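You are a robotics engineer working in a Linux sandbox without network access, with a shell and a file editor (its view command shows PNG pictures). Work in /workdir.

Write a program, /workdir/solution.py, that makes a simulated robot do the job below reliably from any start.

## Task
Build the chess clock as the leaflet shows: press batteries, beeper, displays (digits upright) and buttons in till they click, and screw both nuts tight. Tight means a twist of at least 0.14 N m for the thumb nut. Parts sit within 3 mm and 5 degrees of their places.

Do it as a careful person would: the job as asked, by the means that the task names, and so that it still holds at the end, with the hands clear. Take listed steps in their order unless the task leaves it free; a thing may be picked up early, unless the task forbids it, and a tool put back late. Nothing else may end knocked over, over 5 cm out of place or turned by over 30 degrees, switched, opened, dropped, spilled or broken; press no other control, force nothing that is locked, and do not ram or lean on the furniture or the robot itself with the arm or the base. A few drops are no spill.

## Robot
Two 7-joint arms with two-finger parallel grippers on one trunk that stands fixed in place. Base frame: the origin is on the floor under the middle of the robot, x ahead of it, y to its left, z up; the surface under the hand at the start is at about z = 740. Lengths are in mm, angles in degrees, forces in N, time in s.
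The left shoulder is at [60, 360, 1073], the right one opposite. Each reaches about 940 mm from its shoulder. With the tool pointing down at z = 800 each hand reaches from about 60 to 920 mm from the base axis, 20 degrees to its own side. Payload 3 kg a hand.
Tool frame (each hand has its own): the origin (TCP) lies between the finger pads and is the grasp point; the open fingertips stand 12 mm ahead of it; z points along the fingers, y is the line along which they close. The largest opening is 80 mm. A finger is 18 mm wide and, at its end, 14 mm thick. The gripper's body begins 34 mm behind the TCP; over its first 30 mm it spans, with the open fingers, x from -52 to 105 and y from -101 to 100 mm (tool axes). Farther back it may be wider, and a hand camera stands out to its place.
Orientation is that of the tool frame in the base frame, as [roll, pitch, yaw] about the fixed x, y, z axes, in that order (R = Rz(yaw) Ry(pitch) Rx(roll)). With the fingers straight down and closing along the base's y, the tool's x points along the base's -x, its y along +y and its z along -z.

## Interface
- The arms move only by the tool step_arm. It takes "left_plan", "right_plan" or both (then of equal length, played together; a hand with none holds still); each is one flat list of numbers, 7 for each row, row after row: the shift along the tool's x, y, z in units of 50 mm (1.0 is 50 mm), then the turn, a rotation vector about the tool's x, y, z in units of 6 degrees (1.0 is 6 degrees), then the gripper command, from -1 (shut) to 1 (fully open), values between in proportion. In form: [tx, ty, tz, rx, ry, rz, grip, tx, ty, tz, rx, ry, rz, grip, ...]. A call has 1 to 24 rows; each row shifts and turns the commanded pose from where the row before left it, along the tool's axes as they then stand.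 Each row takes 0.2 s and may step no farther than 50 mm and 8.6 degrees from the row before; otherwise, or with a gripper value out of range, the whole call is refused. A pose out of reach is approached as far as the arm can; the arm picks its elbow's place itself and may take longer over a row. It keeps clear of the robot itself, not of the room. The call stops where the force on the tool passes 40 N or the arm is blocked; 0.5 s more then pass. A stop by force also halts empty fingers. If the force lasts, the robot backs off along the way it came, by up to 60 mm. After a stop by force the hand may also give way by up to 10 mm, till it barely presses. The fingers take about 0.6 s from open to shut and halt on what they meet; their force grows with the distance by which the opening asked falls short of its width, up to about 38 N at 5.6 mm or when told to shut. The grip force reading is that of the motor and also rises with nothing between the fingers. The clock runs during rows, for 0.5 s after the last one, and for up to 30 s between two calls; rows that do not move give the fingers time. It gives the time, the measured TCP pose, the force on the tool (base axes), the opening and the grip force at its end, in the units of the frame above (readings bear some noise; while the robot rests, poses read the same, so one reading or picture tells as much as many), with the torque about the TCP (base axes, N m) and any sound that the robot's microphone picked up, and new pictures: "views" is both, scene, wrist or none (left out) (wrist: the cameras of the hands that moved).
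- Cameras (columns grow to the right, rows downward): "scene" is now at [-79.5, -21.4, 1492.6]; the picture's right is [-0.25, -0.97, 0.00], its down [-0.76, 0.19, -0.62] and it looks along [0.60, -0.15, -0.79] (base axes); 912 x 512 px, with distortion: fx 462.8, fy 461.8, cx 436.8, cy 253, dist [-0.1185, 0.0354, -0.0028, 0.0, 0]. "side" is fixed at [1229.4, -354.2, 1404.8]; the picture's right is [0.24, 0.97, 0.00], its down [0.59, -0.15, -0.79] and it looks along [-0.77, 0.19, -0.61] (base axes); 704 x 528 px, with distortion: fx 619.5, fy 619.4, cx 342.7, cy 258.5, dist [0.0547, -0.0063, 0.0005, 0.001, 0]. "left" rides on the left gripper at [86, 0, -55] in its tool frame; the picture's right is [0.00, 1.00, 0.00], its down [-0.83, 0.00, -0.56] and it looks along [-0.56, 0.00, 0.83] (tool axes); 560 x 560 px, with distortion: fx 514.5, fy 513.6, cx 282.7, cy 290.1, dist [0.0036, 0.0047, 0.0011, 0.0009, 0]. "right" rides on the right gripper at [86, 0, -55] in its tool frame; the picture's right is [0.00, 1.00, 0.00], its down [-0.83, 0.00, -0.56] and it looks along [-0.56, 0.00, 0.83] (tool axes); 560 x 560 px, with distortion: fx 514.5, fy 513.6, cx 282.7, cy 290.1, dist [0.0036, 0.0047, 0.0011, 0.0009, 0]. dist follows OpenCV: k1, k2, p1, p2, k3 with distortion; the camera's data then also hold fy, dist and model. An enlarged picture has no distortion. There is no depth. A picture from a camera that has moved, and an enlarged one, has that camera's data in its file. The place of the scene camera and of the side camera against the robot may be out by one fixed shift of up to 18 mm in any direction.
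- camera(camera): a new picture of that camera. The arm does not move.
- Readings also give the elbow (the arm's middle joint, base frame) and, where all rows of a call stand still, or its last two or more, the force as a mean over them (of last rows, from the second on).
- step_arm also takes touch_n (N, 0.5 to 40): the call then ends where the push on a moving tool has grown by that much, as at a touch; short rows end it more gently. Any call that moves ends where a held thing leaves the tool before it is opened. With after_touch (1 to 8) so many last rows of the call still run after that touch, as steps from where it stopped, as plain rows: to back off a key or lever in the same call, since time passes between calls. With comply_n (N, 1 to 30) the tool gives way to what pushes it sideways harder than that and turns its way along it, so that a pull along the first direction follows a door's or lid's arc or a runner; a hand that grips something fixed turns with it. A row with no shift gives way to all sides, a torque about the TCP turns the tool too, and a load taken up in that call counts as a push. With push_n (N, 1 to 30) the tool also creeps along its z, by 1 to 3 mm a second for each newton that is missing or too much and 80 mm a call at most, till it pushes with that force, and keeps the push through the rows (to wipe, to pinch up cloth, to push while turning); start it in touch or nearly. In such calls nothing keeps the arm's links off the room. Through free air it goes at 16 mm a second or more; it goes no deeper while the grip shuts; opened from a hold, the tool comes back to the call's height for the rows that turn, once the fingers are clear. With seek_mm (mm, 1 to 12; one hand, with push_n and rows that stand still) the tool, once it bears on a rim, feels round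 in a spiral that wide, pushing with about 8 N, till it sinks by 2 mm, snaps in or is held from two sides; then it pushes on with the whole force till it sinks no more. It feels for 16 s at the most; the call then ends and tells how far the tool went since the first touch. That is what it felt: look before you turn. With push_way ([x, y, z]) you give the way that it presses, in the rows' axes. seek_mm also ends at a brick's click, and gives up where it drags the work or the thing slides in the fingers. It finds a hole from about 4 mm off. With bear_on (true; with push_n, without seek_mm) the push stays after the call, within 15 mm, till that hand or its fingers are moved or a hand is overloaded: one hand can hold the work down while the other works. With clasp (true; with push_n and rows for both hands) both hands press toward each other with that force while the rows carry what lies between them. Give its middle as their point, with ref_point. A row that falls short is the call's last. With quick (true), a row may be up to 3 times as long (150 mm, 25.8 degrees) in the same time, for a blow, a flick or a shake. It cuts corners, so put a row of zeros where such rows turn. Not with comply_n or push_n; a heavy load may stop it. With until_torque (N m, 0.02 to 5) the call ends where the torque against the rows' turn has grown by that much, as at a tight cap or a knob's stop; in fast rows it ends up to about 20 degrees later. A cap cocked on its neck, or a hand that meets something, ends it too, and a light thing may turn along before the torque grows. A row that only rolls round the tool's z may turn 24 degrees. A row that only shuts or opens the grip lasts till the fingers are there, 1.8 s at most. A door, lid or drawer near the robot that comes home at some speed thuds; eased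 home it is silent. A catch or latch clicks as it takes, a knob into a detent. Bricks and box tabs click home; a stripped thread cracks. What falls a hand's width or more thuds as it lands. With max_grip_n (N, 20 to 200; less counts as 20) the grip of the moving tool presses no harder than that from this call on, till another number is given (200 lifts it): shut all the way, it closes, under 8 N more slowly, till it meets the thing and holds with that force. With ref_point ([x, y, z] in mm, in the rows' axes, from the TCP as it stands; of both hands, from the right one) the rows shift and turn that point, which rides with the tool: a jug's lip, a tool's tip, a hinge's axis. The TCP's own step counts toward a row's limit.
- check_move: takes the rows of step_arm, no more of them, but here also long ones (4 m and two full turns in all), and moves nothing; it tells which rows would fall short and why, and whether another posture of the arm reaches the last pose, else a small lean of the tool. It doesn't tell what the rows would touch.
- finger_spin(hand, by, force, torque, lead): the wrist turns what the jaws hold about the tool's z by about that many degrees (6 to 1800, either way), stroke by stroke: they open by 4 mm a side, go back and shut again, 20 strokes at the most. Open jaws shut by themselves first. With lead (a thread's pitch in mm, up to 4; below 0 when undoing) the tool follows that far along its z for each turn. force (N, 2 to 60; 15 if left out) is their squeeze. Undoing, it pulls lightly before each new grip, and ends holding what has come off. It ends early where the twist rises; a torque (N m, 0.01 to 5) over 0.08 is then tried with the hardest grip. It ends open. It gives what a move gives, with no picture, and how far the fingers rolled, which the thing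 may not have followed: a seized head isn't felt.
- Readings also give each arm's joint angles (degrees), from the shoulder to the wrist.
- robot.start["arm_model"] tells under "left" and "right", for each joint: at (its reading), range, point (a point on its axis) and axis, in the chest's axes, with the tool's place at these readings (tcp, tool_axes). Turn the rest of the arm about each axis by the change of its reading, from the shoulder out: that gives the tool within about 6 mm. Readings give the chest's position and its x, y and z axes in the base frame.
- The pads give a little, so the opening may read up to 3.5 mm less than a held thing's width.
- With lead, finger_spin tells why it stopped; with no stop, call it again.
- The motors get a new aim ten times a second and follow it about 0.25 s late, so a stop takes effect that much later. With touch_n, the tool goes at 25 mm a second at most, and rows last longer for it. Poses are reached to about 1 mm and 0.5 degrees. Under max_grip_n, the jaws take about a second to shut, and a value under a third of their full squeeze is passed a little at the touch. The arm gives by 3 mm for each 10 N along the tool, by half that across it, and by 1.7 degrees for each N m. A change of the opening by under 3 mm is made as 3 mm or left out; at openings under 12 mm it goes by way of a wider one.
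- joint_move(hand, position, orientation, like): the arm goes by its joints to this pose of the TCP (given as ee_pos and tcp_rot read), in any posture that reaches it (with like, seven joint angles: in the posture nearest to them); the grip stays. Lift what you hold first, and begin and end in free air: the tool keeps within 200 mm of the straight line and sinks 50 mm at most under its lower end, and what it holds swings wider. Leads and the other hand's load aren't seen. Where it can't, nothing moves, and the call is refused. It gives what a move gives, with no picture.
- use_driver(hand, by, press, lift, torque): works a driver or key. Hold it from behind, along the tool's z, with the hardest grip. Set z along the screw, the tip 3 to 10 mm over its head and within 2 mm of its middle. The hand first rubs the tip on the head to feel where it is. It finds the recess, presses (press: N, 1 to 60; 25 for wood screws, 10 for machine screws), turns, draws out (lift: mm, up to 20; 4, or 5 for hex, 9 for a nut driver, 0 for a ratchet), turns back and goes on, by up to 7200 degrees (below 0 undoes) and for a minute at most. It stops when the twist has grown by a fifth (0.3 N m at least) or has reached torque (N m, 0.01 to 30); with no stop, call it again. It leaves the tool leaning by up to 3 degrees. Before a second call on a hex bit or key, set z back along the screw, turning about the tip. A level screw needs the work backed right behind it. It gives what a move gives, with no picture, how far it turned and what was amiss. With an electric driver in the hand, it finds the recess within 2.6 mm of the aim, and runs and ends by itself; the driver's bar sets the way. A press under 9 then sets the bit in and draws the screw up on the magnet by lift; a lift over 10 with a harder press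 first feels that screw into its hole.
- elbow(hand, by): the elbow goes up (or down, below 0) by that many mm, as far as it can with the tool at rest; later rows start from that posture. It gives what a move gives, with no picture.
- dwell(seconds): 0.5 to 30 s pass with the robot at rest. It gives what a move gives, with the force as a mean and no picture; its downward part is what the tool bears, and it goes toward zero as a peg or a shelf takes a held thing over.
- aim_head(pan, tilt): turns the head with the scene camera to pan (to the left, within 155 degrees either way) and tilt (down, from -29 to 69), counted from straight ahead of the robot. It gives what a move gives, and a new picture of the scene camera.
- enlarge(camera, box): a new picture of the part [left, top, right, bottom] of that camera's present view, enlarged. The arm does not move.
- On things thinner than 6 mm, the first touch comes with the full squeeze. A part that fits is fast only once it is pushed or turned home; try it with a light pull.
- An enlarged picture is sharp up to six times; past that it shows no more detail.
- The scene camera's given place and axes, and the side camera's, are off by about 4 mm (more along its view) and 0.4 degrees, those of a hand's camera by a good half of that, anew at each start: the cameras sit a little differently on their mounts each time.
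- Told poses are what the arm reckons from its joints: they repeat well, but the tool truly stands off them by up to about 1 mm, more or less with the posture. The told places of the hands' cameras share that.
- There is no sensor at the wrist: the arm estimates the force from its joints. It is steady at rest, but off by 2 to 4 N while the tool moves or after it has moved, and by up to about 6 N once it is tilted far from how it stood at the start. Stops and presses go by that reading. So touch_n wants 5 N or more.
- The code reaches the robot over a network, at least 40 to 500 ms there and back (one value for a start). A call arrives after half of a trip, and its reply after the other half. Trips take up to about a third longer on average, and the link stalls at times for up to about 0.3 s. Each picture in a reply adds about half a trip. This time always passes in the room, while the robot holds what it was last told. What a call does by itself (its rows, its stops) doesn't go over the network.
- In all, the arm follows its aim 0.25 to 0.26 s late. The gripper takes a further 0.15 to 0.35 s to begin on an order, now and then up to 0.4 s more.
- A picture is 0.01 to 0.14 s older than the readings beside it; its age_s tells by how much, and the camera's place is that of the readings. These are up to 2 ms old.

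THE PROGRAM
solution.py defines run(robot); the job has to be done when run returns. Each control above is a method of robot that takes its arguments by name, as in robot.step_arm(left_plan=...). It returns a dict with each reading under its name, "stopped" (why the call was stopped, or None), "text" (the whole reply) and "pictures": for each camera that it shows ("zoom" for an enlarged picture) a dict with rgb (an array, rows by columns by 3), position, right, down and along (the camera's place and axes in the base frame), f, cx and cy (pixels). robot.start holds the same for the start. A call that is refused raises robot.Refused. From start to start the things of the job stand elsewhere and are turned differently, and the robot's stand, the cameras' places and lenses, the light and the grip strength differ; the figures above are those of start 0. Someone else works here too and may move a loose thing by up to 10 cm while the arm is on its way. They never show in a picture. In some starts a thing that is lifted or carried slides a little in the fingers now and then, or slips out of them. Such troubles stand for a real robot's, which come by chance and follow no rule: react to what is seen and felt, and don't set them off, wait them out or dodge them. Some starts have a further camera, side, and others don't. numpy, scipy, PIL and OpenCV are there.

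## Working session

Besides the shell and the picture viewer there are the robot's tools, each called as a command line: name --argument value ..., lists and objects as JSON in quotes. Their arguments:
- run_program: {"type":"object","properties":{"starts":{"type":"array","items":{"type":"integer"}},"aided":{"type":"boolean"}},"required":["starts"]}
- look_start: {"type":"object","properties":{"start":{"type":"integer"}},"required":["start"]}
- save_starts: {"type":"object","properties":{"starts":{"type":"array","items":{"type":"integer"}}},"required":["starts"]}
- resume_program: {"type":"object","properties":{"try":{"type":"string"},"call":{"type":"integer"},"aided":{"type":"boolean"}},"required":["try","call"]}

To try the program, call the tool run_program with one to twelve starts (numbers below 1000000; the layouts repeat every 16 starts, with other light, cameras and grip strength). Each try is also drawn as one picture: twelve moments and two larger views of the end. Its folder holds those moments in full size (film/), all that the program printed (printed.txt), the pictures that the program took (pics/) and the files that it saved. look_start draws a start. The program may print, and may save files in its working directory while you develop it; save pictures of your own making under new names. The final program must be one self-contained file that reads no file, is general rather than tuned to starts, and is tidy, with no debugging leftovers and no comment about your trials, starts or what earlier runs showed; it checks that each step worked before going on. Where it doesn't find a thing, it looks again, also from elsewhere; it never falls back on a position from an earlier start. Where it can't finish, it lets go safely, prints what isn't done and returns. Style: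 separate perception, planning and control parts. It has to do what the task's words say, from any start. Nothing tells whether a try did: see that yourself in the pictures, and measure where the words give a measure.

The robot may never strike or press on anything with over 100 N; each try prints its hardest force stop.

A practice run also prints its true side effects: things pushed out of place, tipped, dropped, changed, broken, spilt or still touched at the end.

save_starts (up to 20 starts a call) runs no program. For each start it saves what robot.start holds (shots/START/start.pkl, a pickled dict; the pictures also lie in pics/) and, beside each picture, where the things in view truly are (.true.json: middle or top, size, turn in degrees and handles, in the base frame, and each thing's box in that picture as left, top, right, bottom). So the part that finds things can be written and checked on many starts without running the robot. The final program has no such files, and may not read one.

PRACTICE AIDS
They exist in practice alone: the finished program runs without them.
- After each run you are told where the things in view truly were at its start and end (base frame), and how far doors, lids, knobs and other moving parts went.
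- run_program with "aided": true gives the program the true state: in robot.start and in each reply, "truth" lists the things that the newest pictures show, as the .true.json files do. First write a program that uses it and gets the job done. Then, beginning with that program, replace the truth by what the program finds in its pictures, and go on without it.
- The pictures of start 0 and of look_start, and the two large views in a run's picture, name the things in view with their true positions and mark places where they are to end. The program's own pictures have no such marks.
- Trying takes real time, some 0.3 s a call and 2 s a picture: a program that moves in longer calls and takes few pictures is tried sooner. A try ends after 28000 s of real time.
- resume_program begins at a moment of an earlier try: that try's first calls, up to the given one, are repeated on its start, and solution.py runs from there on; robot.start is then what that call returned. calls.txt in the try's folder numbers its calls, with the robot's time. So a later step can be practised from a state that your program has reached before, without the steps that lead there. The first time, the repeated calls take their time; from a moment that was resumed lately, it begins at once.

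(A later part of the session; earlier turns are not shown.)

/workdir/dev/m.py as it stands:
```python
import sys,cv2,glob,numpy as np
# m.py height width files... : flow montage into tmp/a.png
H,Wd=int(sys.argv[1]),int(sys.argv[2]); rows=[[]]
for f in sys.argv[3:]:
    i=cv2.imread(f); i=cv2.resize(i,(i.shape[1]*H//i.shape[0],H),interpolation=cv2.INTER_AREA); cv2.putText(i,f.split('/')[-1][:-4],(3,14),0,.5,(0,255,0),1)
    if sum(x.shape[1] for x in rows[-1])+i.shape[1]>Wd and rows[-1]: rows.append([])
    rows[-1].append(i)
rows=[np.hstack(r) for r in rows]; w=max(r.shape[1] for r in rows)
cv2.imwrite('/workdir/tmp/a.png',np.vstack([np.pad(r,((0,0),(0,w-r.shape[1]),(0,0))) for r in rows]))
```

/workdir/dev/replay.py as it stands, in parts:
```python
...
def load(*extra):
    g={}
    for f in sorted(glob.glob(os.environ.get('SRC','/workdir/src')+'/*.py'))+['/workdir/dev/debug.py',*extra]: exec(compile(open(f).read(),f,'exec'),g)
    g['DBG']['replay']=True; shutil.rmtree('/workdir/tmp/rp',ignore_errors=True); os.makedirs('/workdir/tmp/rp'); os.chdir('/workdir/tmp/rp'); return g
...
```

View /workdir/tmp/a.png

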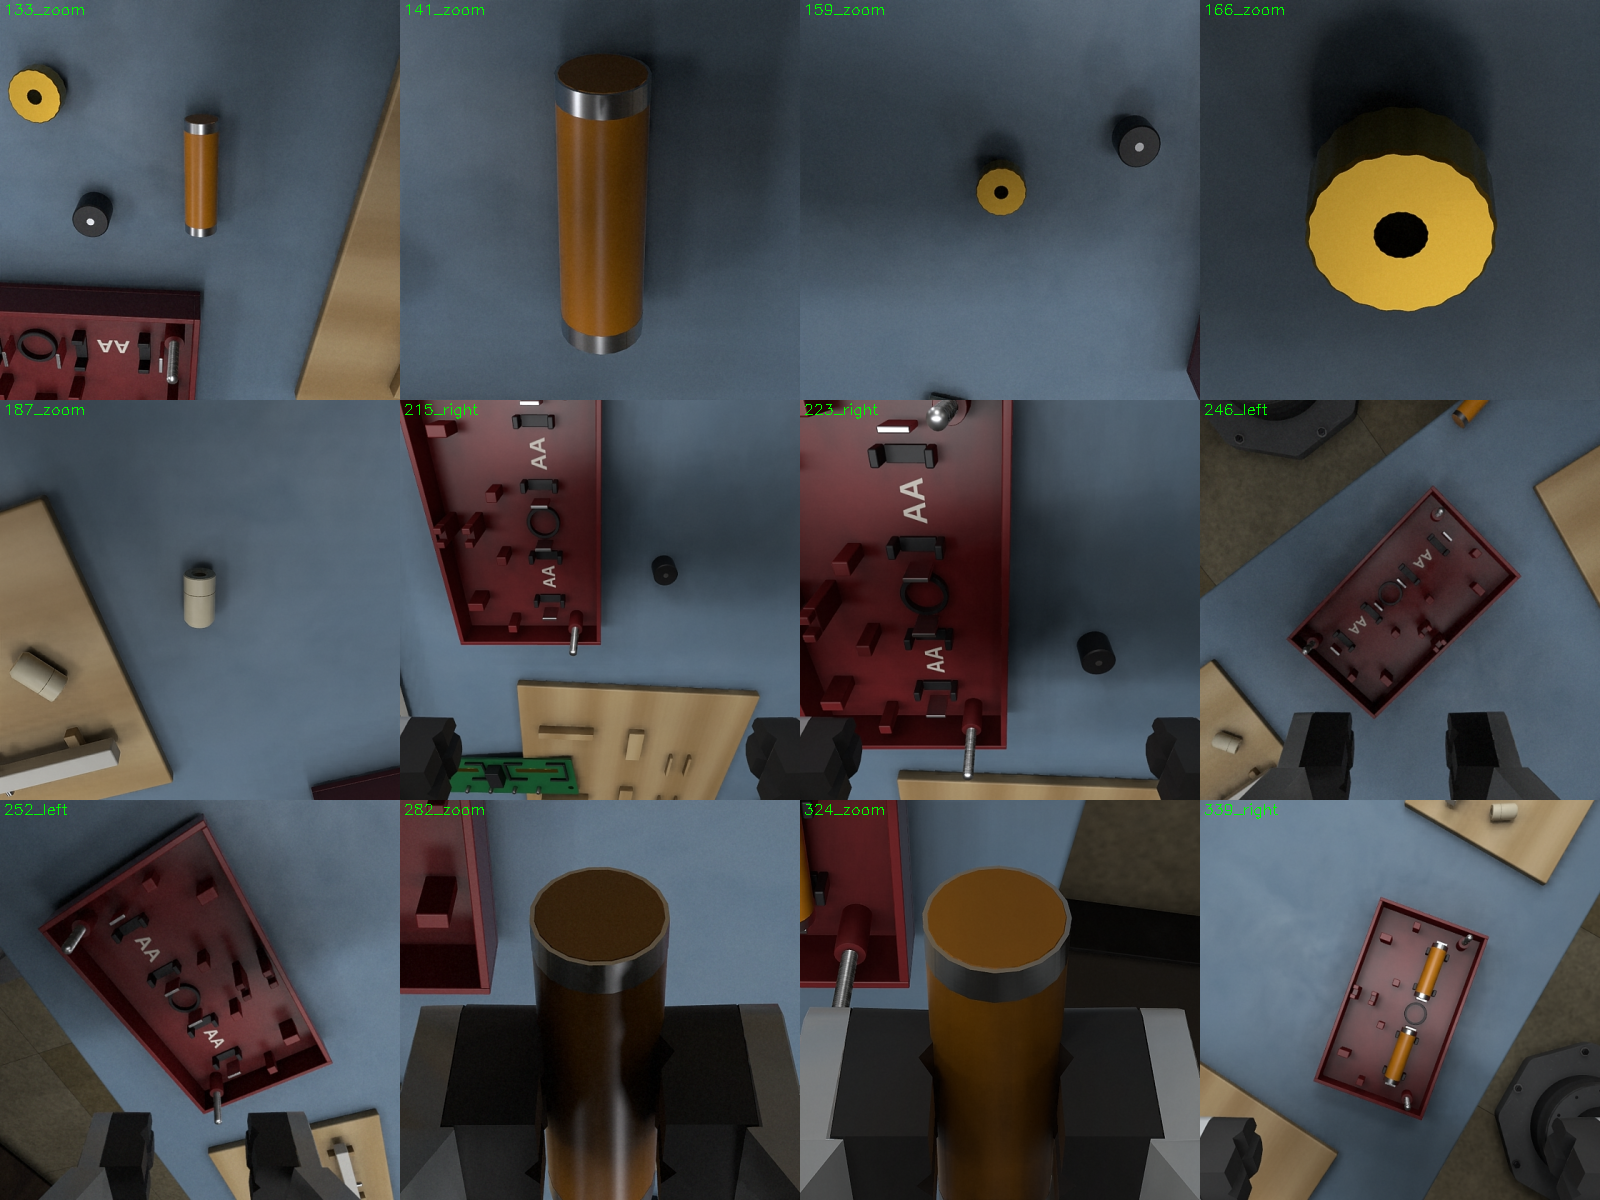

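```bash
cd /workdir && cat > tmp/pl.py <<'E'
import glob,json,os,sys
run,a,b=sys.argv[1],int(sys.argv[2]),int(sys.argv[3])
fs=sorted(glob.glob(f'runs/{run}/pics/*.json'),key=lambda f:int(os.path.basename(f).split('_')[0]))
for f in fs:
    n=int(os.path.basename(f).split('_')[0]); p=[round(v) for v in json.load(open(f))['position']]
    if a<=n<=b and (p[2]<1400 or 'scene' in f): print(os.path.basename(f)[:-5],*p,end=' | ')
E
ls runs/056_start2016/pics | grep scene.png; python tmp/pl.py 056_start2016 200 400; echo; ls runs/056_start2017/pics | grep scene.png; python tmp/pl.py 056_start2017 1010 1300
```

```text
000_scene.png
006_scene.png
284_scene.png
205_right 608 14 966 | 206_zoom 608 14 966 | 208_right 608 -85 881 | 209_right 607 -85 881 | 221_zoom 620 -35 916 | 223_zoom 620 -135 917 | 229_zoom 346 266 957 | 231_zoom 354 315 958 | 233_zoom 338 217 956 | 236_zoom 350 280 852 | 247_zoom 634 -30 913 | 248_zoom 634 -30 913 | 250_zoom 693 -32 846 | 251_left 693 -32 845 | 265_left 694 -42 920 | 267_zoom 643 -41 919 | 270_left 694 -42 901 | 284_scene -72 -10 1500 | 294_zoom 702 -275 962 | 296_zoom 651 -275 964 | 298_zoom 751 -275 960 | 301_zoom 694 -186 919 | 310_zoom 692 -153 980 | 311_zoom 692 -153 980 | 313_zoom 694 -198 881 | 314_right 693 -198 882 | 331_zoom 641 273 987 | 333_zoom 608 310 994 | 335_zoom 674 235 981 | 339_zoom 636 297 900 | 349_zoom 594 15 989 | 350_zoom 594 15 989 | 352_zoom 693 10 881 | 353_left 693 10 881 | 366_left 744 42 920 | 368_left 644 43 920 | 372_left 694 42 900 | 384_zoom 422 -87 959 | 386_zoom 436 -39 959 | 388_zoom 408 -136 959 | 391_zoom 422 -86 874 | 
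000_scene.png
006_scene.png
1008_scene.png
529_scene.png
893_scene.png
921_scene.png
951_scene.png
978_scene.png
1017_right 527 -39 1097 | 1022_left 477 0 1062 | 1025_left 738 5 1064 | 1028_left 476 217 1064 | 1031_left 737 224 1063 | 1034_left 478 437 1064 | 1037_left 737 443 1063 | 1042_right 481 -222 1058 | 1045_zoom 402 -328 989 | 1047_zoom 359 -303 991 | 1049_zoom 446 -353 989 | 1052_zoom 393 -330 903 | 1063_zoom 619 -175 899 | 1067_zoom 653 40 898 | 1069_zoom 583 40 898 | 1071_zoom 618 40 898 | 1086_zoom 532 15 959 | 1087_left 532 16 959 | 1089_zoom 477 9 908 | 1090_left 477 9 909 | 1100_left 526 14 952 | 1102_zoom 427 5 952 | 
```

```bash
cd /workdir && P=runs/056_start2016/pics; Q=runs/056_start2017/pics; python tmp/pl.py 056_start2017 860 1012; python dev/m.py 400 1600 $P/229_zoom.png $P/236_zoom.png $P/247_zoom.png $P/251_left.png $P/265_left.png $P/267_zoom.png $P/270_left.png $P/294_zoom.png $P/301_zoom.png $P/310_zoom.png $P/314_right.png $P/353_left.png; sed -n 185,245p runs/056_start2016/calls.txt | awk '{printf "%s:%s:%s ",$1,$2,substr($4,1,4)}'
```

```text
867_right 541 -155 953 | 869_zoom 640 -148 952 | 874_zoom 353 -498 983 | 876_zoom 328 -455 983 | 878_zoom 378 -542 983 | 881_zoom 356 -496 899 | 893_scene -72 -10 1500 | 902_right 526 -39 1096 | 907_left 476 0 1062 | 910_left 739 4 1063 | 913_left 477 219 1063 | 916_zoom 533 383 919 | 921_scene -72 -10 1500 | 930_right 527 -39 1096 | 937_left 476 0 1063 | 940_left 739 4 1063 | 943_left 477 218 1062 | 946_zoom 531 382 920 | 951_scene -72 -10 1500 | 960_right 526 -38 1096 | 965_left 476 -1 1062 | 968_left 739 4 1063 | 971_left 477 218 1063 | 974_zoom 340 542 928 | 978_scene -72 -10 1500 | 987_right 528 -38 1096 | 994_left 476 -1 1063 | 997_left 738 4 1063 | 1000_left 477 218 1064 | 1003_zoom 532 382 920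 | 1008_scene -72 -10 1500 | 185:324.2:step 186:325.9:step 187:331.3:step 188:332.7:step 189:334.2:step 190:335.8:step 191:337.5:step 192:338.5:step 193:339.5:step 194:339.5:enla 195:340.8:step 196:340.8:enla 197:348.0:step 198:349.7:step 199:351.9:step 200:352.9:step 201:352.9:enla 202:354.5:step 203:354.6:enla 204:355.8:step 205:355.9:enla 206:359.1:step 207:360.1:step 208:360.2:enla 209:361.5:step 210:363.3:step 211:365.1:step 212:366.6:step 213:367.6:step 214:369.1:step 215:374.5:step 216:375.6:step 217:377.0:step 218:377.0:enla 219:377.4:enla 220:379.2:step 221:379.2:enla 222:379.6:came 223:381.2:step 224:382.9:step 225:384.7:step 226:387.1:step 227:389.6:step 228:392.8:step 229:397.0:step 230:398.1:step 231:399.7:step 232:401.2:step 233:402.1:step 234:402.9:step 235:403.0:came 236:404.0:step 237:404.1:enla 238:407.3:step 239:408.4:step 240:408.4:came 241:409.8:step 242:411.8:step 243:413.4:step 244:414.6:step 245:417.9:step 
```

View /workdir/tmp/a.png

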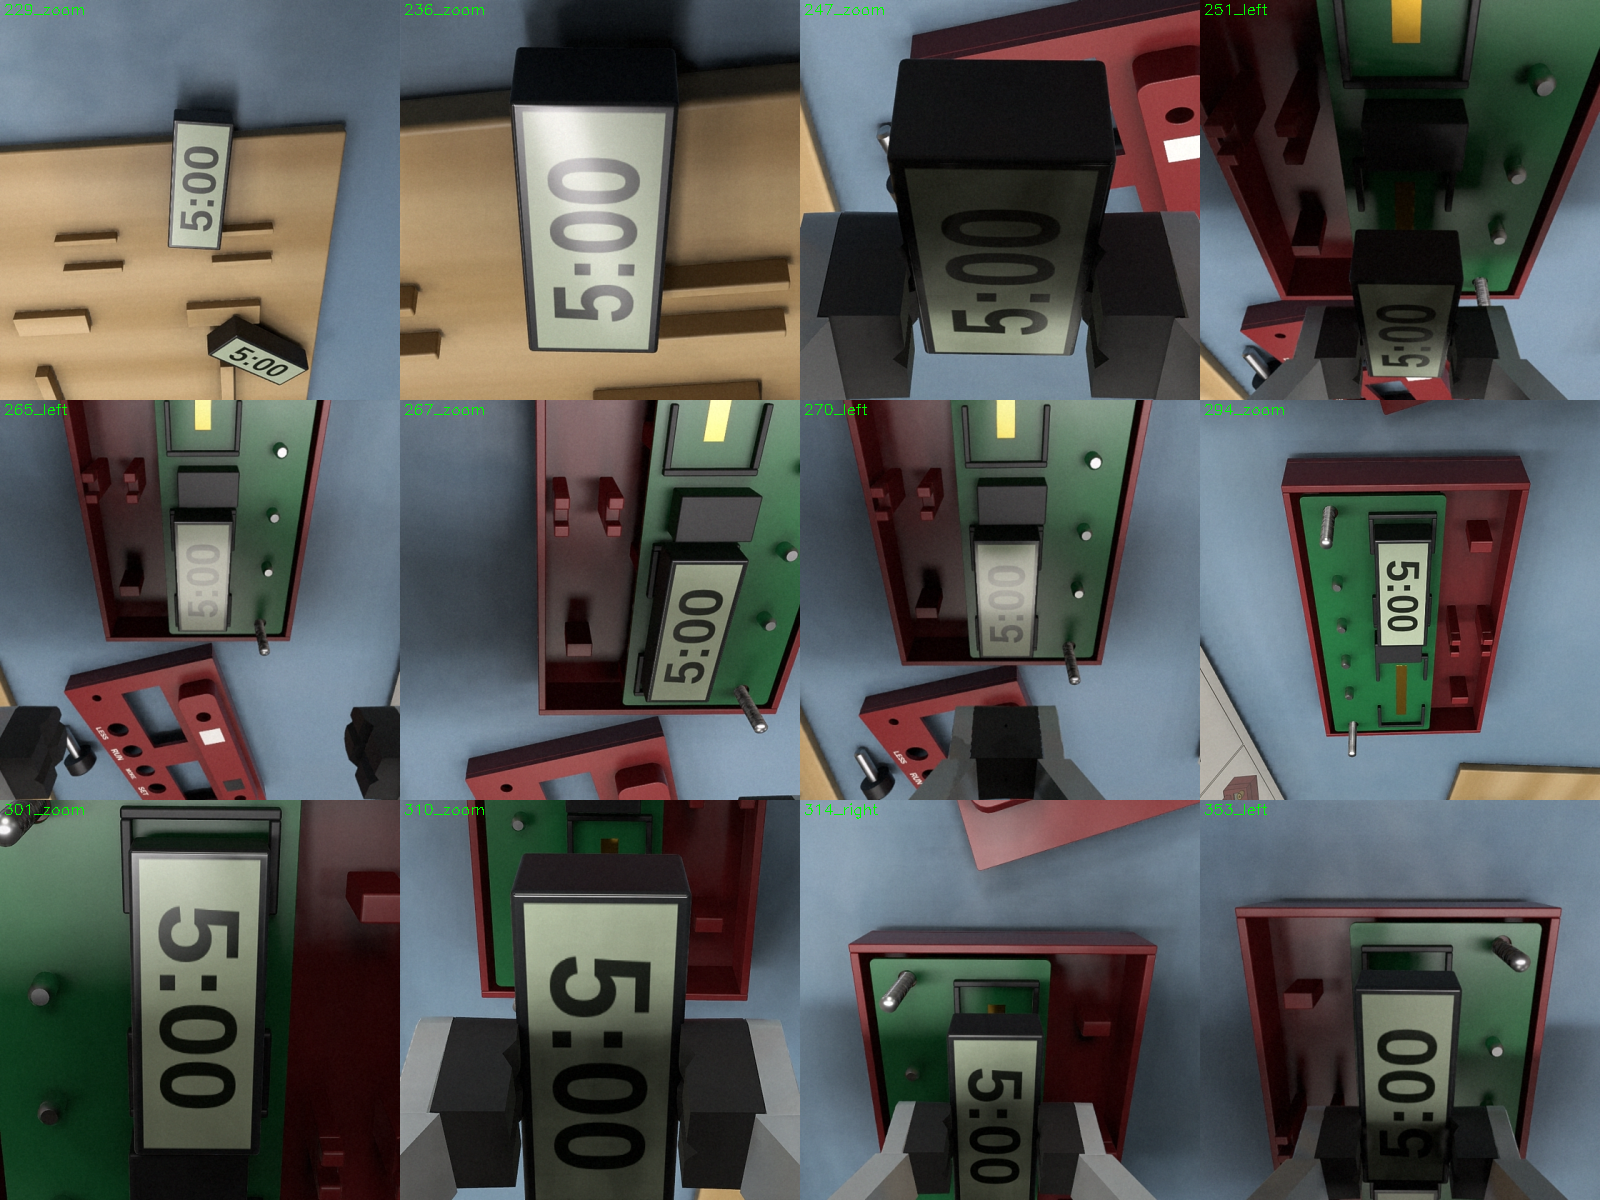

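```bash
cd /workdir && Q=runs/056_start2017/pics; python dev/m.py 400 1600 $Q/881_zoom.png $Q/893_scene.png $Q/913_left.png $Q/916_zoom.png $Q/971_left.png $Q/974_zoom.png $Q/1042_right.png $Q/1045_zoom.png; cat src/36_world.py | sed -n 60,235p
```

```text
            points = pose.inverse()(thing.pose(thing.kind.shape.probes))
            return (np.abs(points[:, :2]) < CASE.shape.bounds[1][:2] + margin).all(1).any()

        return list(filter(intrudes, self.of_kind(*PARTS)))

    def assembly(self, slots, shape):
        """The shape with the parts of these slots added, in the case's frame."""
        for slot in slots:
            shape.include(slot.kind.shape, self.seated[slot])
        return shape

    def seat(self, slot, pose):
        """Takes a part into the clock's shape, or with no pose out of it again."""
        self.seated[slot] = pose
        if pose is None:
            del self.seated[slot]
        self.clock.kind = Kind("clock", self.assembly(self.seated, case_shape())) if self.seated else CASE

    def floors(self, view, pixel, skipped=None):
        """The heights of the table, trays and large parts on which a thing at this pixel may lie."""
        levels = np.arange(0.0, 60.0, 4.0)
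        points = np.array([view.at_height(pixel, TABLE_Z + height + 10) for height in levels])
        trays, parts = np.zeros((2, len(levels)))
        for thing in self.others(skipped):
            if thing.kind in TRAYS:
                trays = np.maximum(trays, np.minimum(thing.heights(points), TRAY_HEIGHT))
            elif thing.kind.large and thing.kind is not LEAFLET:
                parts = np.maximum(parts, thing.heights(points))
        raised = parts[(parts > 0) & (np.abs(parts - levels) < 4)]
        return TABLE_Z + np.unique(np.r_[trays[:4], raised].round())

    def plausible(self, view, kind, sighting):
        """Whether there is a sighting, and not one of a small part inside or behind a large one."""
        if sighting is None or kind.large:
            return sighting is not None
        screens = [thing.screen for thing in self.things if thing.kind.large]
        return view.screened(screens).hidden(sighting.pose(kind.shape.points)).mean() < 0.85

    def find_table(self, view):
        colours = ColourMap(view, 3.0)
        blue = (colours.shares[..., COLOURS.index("table")] > 0.5).astype(np.uint8)
        _, labels, stats, _ = cv2.connectedComponentsWithStats(
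            cv2.morphologyEx(blue, cv2.MORPH_OPEN, np.ones((3, 3), np.uint8)))
        points = view.at_height(colours.pixels[labels == 1 + stats[1:, 4].argmax()], TABLE_Z)
        self.outline = cv2.convexHull(points[:, :2].astype(np.float32))[:, 0]

    def table_map(self, view, pitch, known=()):
        """A colour map of the table alone, without the view's screens and the known things."""
        colours = ColourMap(view, pitch)
        points = view.at_height(colours.pixels, TABLE_Z + 5)
        for a, b in zip(self.outline, np.roll(self.outline, -1, axis=0)):
            colours.open &= (points[..., :2] - a) @ [a[1] - b[1], b[0] - a[0]] >= 0
        for shape, pose in view.screens:
            colours.strike(shape, pose, margin=5)
        for thing in known:
            strike_thing(colours, thing)
        return colours

    def find_leaflet(self, view):
        """The leaflet, in a list; as its colour says little, a fit is made at every turn."""
        poses = rest_poses(LEAFLET, LEAFLET.rests[0])
        sightings = [settled(view, LEAFLET, pose)
                     for pixel, _ in self.table_map(view, 3.0).blobs(LEAFLET.shape.colour, 12000)
                     for _, pose in stencil_matches(view, LEAFLET, pixel, TABLE_Z, 220, poses)]
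        return [Thing(LEAFLET, found.pose, 8.0) for found in best_of(sightings, 1, self.LEAST_SCORE)]

    def sightings(self, colours, kind, colour):
        """The best sightings of a kind at each patch of that colour, but for the parts that are in the clock."""
        view, least_area = colours.view, 0.06 * kind.span ** 2 / (1 + 2 * (kind is ROCKER))
        built_in = [table_behind(view, self.clock.pose(pose(kind.middle)))
                    for slot, pose in self.seated.items() if slot.kind is kind]
        for pixel, size in colours.blobs(colour, least_area):
            reach = max(0.3 * kind.span, min(size / 2, kind.span) - 0.2 * kind.span)
            for floor in self.floors(view, pixel):
                found = best_near(view, kind, pixel, floor, reach)
                if self.plausible(view, kind, found) and all(np.linalg.norm(found.spot - at) > 8 for at in built_in):
                    yield found

    def find(self, colours, kind):
        """Adds the unseen things of a kind that show in what the colour map leaves open."""
        for colour in kind.colours:
            sightings = self.sightings(colours, kind, colour) if self.unseen(kind) > 0 else ()
            for found in best_of(sightings, self.unseen(kind), self.LEAST_SCORE - 0.1 * kind.large):
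                thing = self.clock if kind is self.clock.kind else Thing(kind, found.pose)
                thing.pose, thing.doubt = found.pose, 2.0
                self.things.append(thing)
                strike_thing(colours, thing)

    def survey(self, wide, close):
        """Finds everything anew in a wide and a close picture of the whole table."""
        self.find_table(wide)
        self.things = self.find_leaflet(wide) or self.of_kind(LEAFLET)
        colours = self.table_map(close, 1.3, self.things)
        for kind in [*TRAYS, self.clock.kind]:
            self.find(colours, kind)
        if self.clock.pose and self.unseen(self.clock.kind) > 0:
            self.things.append(self.clock)  # hidden for now, as under a part that fell on it
        for kind in PARTS:
            self.find(colours, kind)

    def discover(self, view):
        """Adds the things that have been unseen so far and show in this view."""
        kinds = [kind for kind in (self.clock.kind, *PARTS) if self.unseen(kind) > 0]
        colours = self.table_map(view, 1.3, self.things) if kinds else None
        for kind in kinds:
            self.find(colours, kind)

    def sight(self, view, thing, reach):
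        """The thing's best sighting near where it is believed to be, if that is good enough."""
        pixel = view.project(thing.centre)
        rivals = [settled(view, thing.kind, thing.pose)]
        if reach:
            rivals += [best_near(view, thing.kind, pixel, floor, reach) for floor in self.floors(view, pixel, thing)]
        rivals = [rival for rival in rivals if self.plausible(view, thing.kind, rival)]
        return next(iter(best_of(rivals, 1, self.LEAST_SCORE - 0.1)), None)

    def measured(self, views, thing):
        """A thing's pose from several views; if they hardly bear it out, each is searched for a better one."""
        kind, shape = thing.kind, thing.kind.shape
        poses = [triangulated(views, kind, thing.pose)]
        if edge_support(views, shape, poses[0]) > 0.55:
            return poses[0]
        screened = [view.screened([other.screen for other in self.others(thing) if other.kind.large]) for view in views]
        sightings = filter(None, (self.sight(view, thing, 6) for view in [*views, *screened]))
        poses += [triangulated(screened, kind, sighting.pose) for sighting in sightings]
        return max(poses, key=lambda pose: edge_support([*views, *screened], shape, pose))

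    def tracked(self, views):
        """The clock's pose, which may have been pushed or turned a little since it was last seen."""
        kind, pose, spread = self.clock.kind, self.clock.pose, [2, 2, 0.4, 0.05, 0.05, 2]
        rough = fit(views, kind.shape, pose, resting_spread(kind, kind.sway), stages_for(kind))
        pose = best_refined(views, kind.shape, [grounded(CASE, pose), grounded(CASE, rough)], spread)
        if edge_support(views, kind.shape, pose) < 0.45:
            found = best_near(views[0], kind, views[0].project(self.clock.centre), TABLE_Z, 50)
            if found:
                return best_refined(views, kind.shape, [pose, grounded(CASE, found.pose)], spread)
        return pose

    def sits(self, views, slot):
        """Whether the part that counts as seated is in its place, or in its guides just over it."""
        shape, place = slot.kind.shape, self.clock.pose @ self.seated[slot]
        rest = self.assembly([other for other in self.seated if other is not slot], case_shape())
        views = [view.screened([(rest, self.clock.pose)]) for view in views]
        guesses = [place.lifted(share * slot.catch) for share in (0, 0.5, 1)]
        pose = best_refined(views, shape, guesses, [1, 1, 1.5, 1.5, 1.5, 1])
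        offset = pose.offset_from(place)
        shown = edge_support(views, shape, pose) > 0.3
        if slot.kind.round:
            shown = shown or np.mean([colour_support(view, slot.kind, pose) for view in views]) > 0.55
        square = slot.kind.round or np.linalg.norm(offset[3:]) < 4.5
        lowest = -2 if slot.kind is NUT else -np.inf        # upside down, a nut seems to sit lower
        return shown and square and np.linalg.norm(offset[:2]) < 2.8 and lowest < offset[2] < slot.catch

    def guided_frame(self, views, base):
        """The case's frame, shifted by as much as the part of that kind sits off its place."""
        if base is CASE:
            return self.clock.pose
        guides = self.assembly([slot for slot in self.seated if base in (slot.kind, slot.base)], Shape("red", 2.0))
        views = [view.screened([(CASE.shape, self.clock.pose)]) for view in views]
        return refine(views, guides, self.clock.pose, [0.6, 0.6, 0.3, 0.1, 0.1, 0.4])


def grounded(kind, pose):
    """The nearest pose in which a thing lies flat on the table or on a tray."""
    upward, height = kind.rolled(pose).R[2], pose.p[2] - TABLE_Z
    rest = min(kind.rests, key=lambda rest: angle_between(rest.R[2], upward) + abs(rest.p[2] - height) / 10)
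    floor = TABLE_Z + TRAY_HEIGHT * (height - rest.p[2] > TRAY_HEIGHT / 2)
    axis = 2 if 1 < rest.tilt < 179 else 0
    return flat_pose([*pose.p[:2], floor], heading(pose.R[:, axis]) - heading(rest.R[:, axis])) @ rest


def best_refined(views, shape, guesses, spread):
    poses = [refine(views, shape, guess, spread) for guess in guesses]
    return max(poses, key=lambda pose: edge_support(views, shape, pose))
```

View /workdir/tmp/a.png

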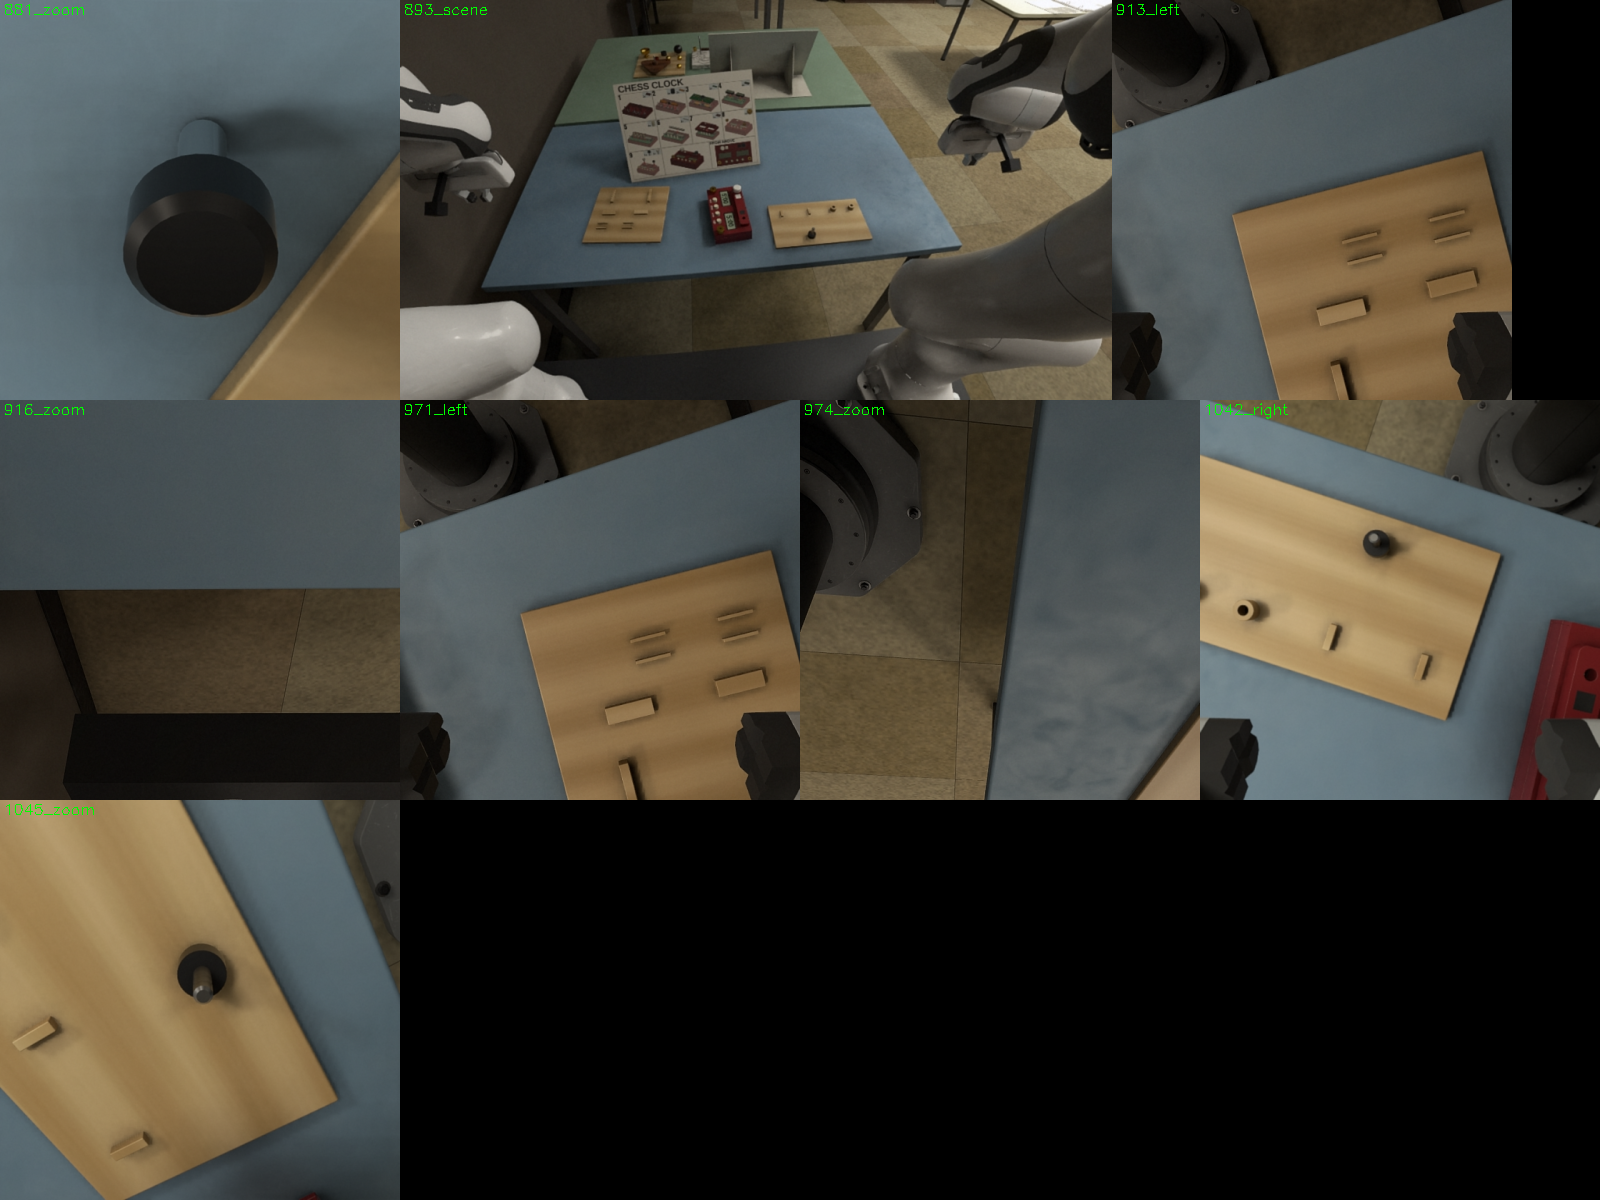

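```bash
cd /workdir && cat runs/056_start2017/pics/894_zoom.json | tr -d ' \n'; echo; cat src/32_search.py; sed -n 1,60p src/36_world.py; cat src/26_kinds.py
```

```text
{"position":[-71.8,-9.7,1500.2],"right":[-0.105,-0.9945,0.0],"down":[-0.7276,0.0768,-0.6817],"along":[0.6779,-0.0716,-0.7316],"f":1384.6,"cx":1273.0,"cy":376.7,"age_s":0.049}
def table_behind(view, point):
    return view.at_height(view.project(point), TABLE_Z)


class Sighting:
    """A pose of a kind of thing, and how well a view bears it out (1 is perfect)."""

    def __init__(self, view, kind, pose):
        self.pose = pose
        self.spot = table_behind(view, pose(kind.middle))
        self.score = ((colour_support(view, kind, pose) + edge_support([view], kind.shape, pose)) / 2
                      + 0.1 * mark_support(view, kind.shape, pose))


class Stencil:
    """The colours that a shape gives a coarse grid of pixels, with a rim of ground round it."""

    CELLS = 40

    def __init__(self, view, kind, pose):
        centre = pose(kind.middle)
        self.step = view.scale(centre) * kind.span / self.CELLS
        self.origin = view.project(centre)
        corners = (view.project(pose(kind.shape.corners)) - self.origin) / self.step
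        self.low = np.floor(corners.min(0).clip(-self.CELLS)).astype(int) - 3
        self.cells = pixel_grid(self.low, corners.max(0).clip(None, self.CELLS) + 4, 1)
        self.pixels = self.origin + self.step * self.cells
        names = view.expected_colours(kind.shape, pose, self.pixels)
        near = cv2.dilate((names != "").astype(np.uint8), np.ones((5, 5), np.uint8)) > 0
        self.weights = colour_weights(names, kind.shape.colour) * near[..., None]
        groups = [(names == name) & near for name in np.unique(names) if name != "any"]
        whole = sum(np.sqrt(group.sum()) for group in groups if (self.weights[group] > 0).any())
        for group in groups:
            own = (self.weights[group] > 0).any()
            self.weights[group] /= np.sqrt(group.sum()) * whole if own else 1.6 * max(group.sum(), 20)


def visible_colours(view, pixels, depth):
    """Colour shares at the pixels, and which of the pixels show things at that depth at all."""
    points = view.camera.p + depth * view.rays(pixels.reshape(-1, 2))
    free = view.contains(pixels) & ~view.hidden(points).reshape(pixels.shape[:-1])
    return view.colours(pixels), free


def colour_support(view, kind, pose):
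    """How well the colours in the picture agree with the shape at that pose."""
    stencil = Stencil(view, kind, pose)
    shares, free = visible_colours(view, stencil.pixels, view.depth(pose(kind.middle)))
    seen = np.maximum(stencil.weights[free], 0).sum()
    return float((stencil.weights * shares)[free].sum() / max(seen, 0.4))


def mark_support(view, shape, pose):
    """From -1 to 1: whether the shape's dark marks are there, if the view can show them."""
    contrasts = []
    for pair in shape.marks:
        pair = np.array(pair, float)
        if view.shows(pose(pair)).all() and not shape.hides(pose.inverse()(view.camera.p), pair, 0).any():
            dark, light = tints(sample(view.smooth, view.project(pose(pair))[None]))[0, :, 2]
            contrasts.append(np.clip((light - dark) / 0.2 - 1, -1, 1))
    return float(np.mean(contrasts)) if contrasts else 0.0


def rest_poses(kind, rest):
    yaws = [0] if kind.round and rest.tilt % 180 < 1 else kind.yaws
    return [flat_pose([0, 0, 0], yaw) @ rest for yaw in yaws]


def stencil_matches(view, kind, pixel, floor, reach, poses):
    """For each resting pose, its best place within reach (mm) of a pixel, with its score."""
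    matches, seen = [], {}
    for pose in poses:
        middle = pose(kind.middle)
        level_z = floor + middle[2]
        centre = view.at_height(pixel, level_z)
        stencil = Stencil(view, kind, pose.shifted(centre - middle))
        shift = int(reach * Stencil.CELLS / kind.span) + 1
        edge = Stencil.CELLS + 5 + shift
        if round(level_z) not in seen:
            pixels = pixel + stencil.step * pixel_grid([-edge] * 2, [edge + 1] * 2, 1)
            shares, free = visible_colours(view, pixels, view.depth(centre))
            seen[round(level_z)] = np.where(free[..., None], shares, np.float32(0.3))
        left, top = stencil.low + edge - shift
        rows, columns = np.array(stencil.weights.shape[:2]) + 2 * shift
        window = seen[round(level_z)][top:top + rows, left:left + columns]
        scores = sum(cv2.matchTemplate(np.ascontiguousarray(window[..., index]),
                                       np.ascontiguousarray(stencil.weights[..., index]), cv2.TM_CCORR)
                     for index in np.flatnonzero(stencil.weights.any((0, 1))))
        _, score, _, cell = cv2.minMaxLoc(scores)
        found = view.at_height(pixel + stencil.step * (np.array(cell) - shift), level_z)
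        matches.append((score, pose.shifted(found - middle)))
    return matches


ASKEW = 12.0                                # the tilt of a thing that has come to lie on others


def resting_spread(kind, sway):
    return [10, 10, 0.4 + sway * kind.span / 200, sway, sway, 15]


def stages_for(kind):
    """Matching stages that begin with a reach to suit the kind's size."""
    wide = [(True, kind.span * share) for share in (0.06, 0.04) if kind.span * share > 6]
    return wide + [stage for stage in ROUGH_STAGES if stage[1] < kind.span / 7] + FINE_STAGES[:3]


def settled(view, kind, pose):
    """The sighting that a rough pose leads to; askew only if it will not do as it rests."""
    sighting = Sighting(view, kind, fit([view], kind.shape, pose, resting_spread(kind, kind.sway), stages_for(kind)))
    if 0.2 < sighting.score < 0.62 and kind in PARTS:
        askew = Sighting(view, kind, fit([view], kind.shape, pose, resting_spread(kind, ASKEW), stages_for(kind)))
        askew.score -= 0.05
        return max(sighting, askew, key=lambda rival: rival.score)
    return sighting


def distinct(matches, apart):
    """The best matches whose turns lie more than that far apart."""
    kept = []
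    for score, pose in sorted(matches, key=lambda match: -match[0]):
        if all(abs(turn_of(pose.R @ other.R.T)[2]) > apart for _, other in kept):
            kept.append((score, pose))
    return kept


def best_near(view, kind, pixel, floor, reach):
    """The best sighting of a kind within reach (mm) of a pixel, resting on that floor."""
    rivals = []
    for rank, rest in enumerate(kind.rests):
        matches = stencil_matches(view, kind, pixel, floor, reach, rest_poses(kind, rest))
        rivals += [(score, pose, 0.03 * min(rank, 2)) for score, pose in distinct(matches, kind.apart)]
    bar = max(0.2, max(rival[0] for rival in rivals) - 0.2)
    sightings = []
    for score, pose, rarity in rivals:
        if score >= bar:
            sightings.append(settled(view, kind, pose))
            sightings[-1].score -= rarity
    return max(sightings, key=lambda sighting: sighting.score, default=None)


class ColourMap:
    """A view's colours at a coarse pitch, with what is already accounted for struck out."""

    def __init__(self, view, pitch):
        self.view = view
        self.step = pitch * view.scale(view.at_height(view.size / 2, TABLE_Z))
        self.pixels = pixel_grid([0, 0], view.size, self.step)
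        self.shares = view.colours(self.pixels)
        self.open = np.ones((len(COLOURS), *self.pixels.shape[:2]), bool)

    def strike(self, shape, pose, margin=2, bearing=False):
        """Strikes out a thing; one that may be bearing a part, only where that would not stand out."""
        corners = self.view.project(pose(shape.corners))
        inside = np.ones_like(self.open[0])
        if self.view.depth(pose(shape.corners)).min() > 1:
            inside = ((self.pixels >= corners.min(0)) & (self.pixels <= corners.max(0))).all(-1)
        names = self.view.expected_colours(shape, pose, self.pixels[inside])
        covered = np.zeros(inside.shape, np.uint8)
        for colour, left_open in zip(COLOURS, self.open):
            covered[inside] = np.isin(names, camouflage(colour)) if bearing else names != ""
            left_open &= cv2.dilate(covered, np.ones((2 * margin + 1,) * 2, np.uint8)) == 0

    def blobs(self, colour, least):
        """Middle pixel and size (mm) of each patch of that colour with at least that area (mm2)."""
        index = COLOURS.index(colour)
        mask = ((cv2.blur(self.shares[..., index], (3, 3)) > 0.45) & self.open[index]).astype(np.uint8)
        _, _, stats, middles = cv2.connectedComponentsWithStats(mask)
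        found = []
        for (*_, width, height, area), middle in zip(stats[1:], middles[1:]):
            pixel = middle * self.step
            pitch = self.step / self.view.scale(self.view.at_height(pixel, TABLE_Z))
            if area * pitch ** 2 >= least:
                found.append((pixel, max(width, height) * pitch))
        return found


class Thing:
    """Something on the table; doubt is how far (mm) its pose may be out."""

    def __init__(self, kind, pose, doubt=2.0):
        self.kind, self.pose, self.doubt = kind, pose, doubt

    @property
    def centre(self):
        return self.pose(self.kind.middle)

    @property
    def outline(self):
        return self.pose(self.kind.shape.corners)

    @property
    def screen(self):
        return self.kind.shape, self.pose

    def distance(self, points):
        return self.kind.shape.distance(self.pose.inverse()(np.atleast_2d(points)))

    def heights(self, points):
        """How far over the table its top is at each point's place; zero beside it."""
        inverse, down = self.pose.inverse(), -self.pose.R[2:]
        drops = [self.kind.shape.entries(inverse([x, y, TABLE_Z + 100]), down).min() for x, y, _ in points]
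        return np.maximum(100 - np.array(drops), 0)


class World:
    """What is known of the table: its outline, the things on it and how far the clock is built."""

    LEAST_SCORE = 0.5

    def __init__(self, hands):
        self.hands = hands
        self.outline = None
        self.things = []
        self.clock = Thing(CASE, None)      # its kind grows with each part that goes in
        self.seated = {}                    # slot: the part's pose in the case's frame
        self.mishaps = []                   # the picks that have failed

    def of_kind(self, *kinds):
        return [thing for thing in self.things if thing.kind in kinds]

    def others(self, *skipped):
        return [thing for thing in self.things if thing not in skipped]

    def unseen(self, kind):
        """How many things of a kind are neither known on the table, nor held, nor in the clock."""
        held = {hand.load.thing for hand in self.hands if hand.load}
        return kind.count - sum(known.kind is kind for known in [*self.things, *held, *self.seated])

    def mishaps_at(self, thing):
        return [pick for pick in self.mishaps
                if pick.thing.kind is thing.kind and np.linalg.norm(pick.thing.centre - thing.centre) < 10]

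    def parts_within(self, pose, margin):
        """The loose parts that reach into the case's outline at that pose, widened by the margin."""
        def intrudes(thing):
            points = pose.inverse()(thing.pose(thing.kind.shape.probes))
TABLE_Z = 740.0
TRAY_HEIGHT = 8.0


class Kind:
    """A sort of thing: its shape, how many there are, and how it comes to rest."""

    def __init__(self, name, shape, count=1, rests=None, round_=False, sway=0.2, twin=None, face=None,
                 yaws=range(0, 360, 12), apart=150):
        self.name, self.shape, self.count = name, shape, count
        self.round = round_                 # the same at every turn about its z
        self.sway = sway                    # how far it may be tilted on a tray's ridges
        self.twin = twin                    # the turn after which it looks nearly the same
        self.colours = [colour for colour in (face, shape.colour) if colour]
        self.yaws = yaws                    # the turns at which it is looked for
        self.apart = apart                  # how far apart the turns lie between which only its edges decide
        self.rests = rests or [Pose()]      # on a level surface at z = 0; the first is the usual
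        low, high = shape.bounds
        self.middle, self.span = (low + high) / 2, float(np.linalg.norm(high - low))
        self.large = self.span > 150

    def rolled(self, pose, down=-Z_AXIS):
        """The same pose; a round thing has its x down in it where it lies, and along x where it stands."""
        if not self.round:
            return pose
        towards = down if abs(pose.R[:, 2] @ down) < 0.7 else X_AXIS
        return Pose(pose.p, pose.R @ turn([0, 0, heading(towards @ pose.R)]))


def on_side(height, tip=90.0):
    """A round thing that lies with its origin at that height."""
    return Pose([0, 0, height], turn([0, tip, 0]))


def upside_down(height):
    return on_side(height, 180)


CASE = Kind("case", case_shape())
COVER = Kind("cover", cover_shape(), sway=1.0)
BOARD = Kind("board", board_shape(), sway=8.0)
ROCKER = Kind("rocker bar", rocker_shape(), rests=[Pose([0, 0, 12]), Pose([0, 0, 5])], sway=0.5, apart=360)
ON_EDGE = [Pose([0, 0, 12], turn([roll, 0, 0])) for roll in (-90, 90)]
DISPLAY = Kind("display", display_shape(), 2, [Pose(), upside_down(14), *ON_EDGE], sway=8.0,
               twin=flat_pose([0, 0, 0], 180), face="glass")
BATTERY = Kind("battery", battery_shape(), 2, [on_side(7.25)], True, 6.0, apart=360)
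NUT = Kind("nut", nut_shape(), 2, [Pose(), on_side(9.85), upside_down(14)], True, twin=upside_down(18))
BUTTON = Kind("button", button_shape(), 4, [on_side(6.5), Pose(), upside_down(22)], True, 1.0, upside_down(22))
PLUNGER_RESTS = [Pose(), on_side(3.8, 74), on_side(11), upside_down(37)]
WHITE_PLUNGER = Kind("white plunger", plunger_shape("white"), 1, PLUNGER_RESTS, True, apart=20)
BLACK_PLUNGER = Kind("black plunger", plunger_shape("black"), 1, PLUNGER_RESTS, True, apart=20)
BEEPER = Kind("beeper", beeper_shape(), 1, [Pose(), on_side(8), upside_down(15)], True, twin=upside_down(15))
FACING_THE_WORKER = range(-132, -47, 6)
SQUARE_TRAY = Kind("square tray", square_tray_shape(), yaws=FACING_THE_WORKER)
LONG_TRAY = Kind("long tray", long_tray_shape(), yaws=FACING_THE_WORKER)
LEAFLET = Kind("leaflet", leaflet_shape(), rests=[Pose([0, 0, 3], turn([60, 0, 0]))], yaws=FACING_THE_WORKER)

TRAYS = [SQUARE_TRAY, LONG_TRAY]
PARTS = [COVER, BOARD, ROCKER, DISPLAY, BATTERY, NUT, WHITE_PLUNGER, BUTTON, BLACK_PLUNGER, BEEPER]
```

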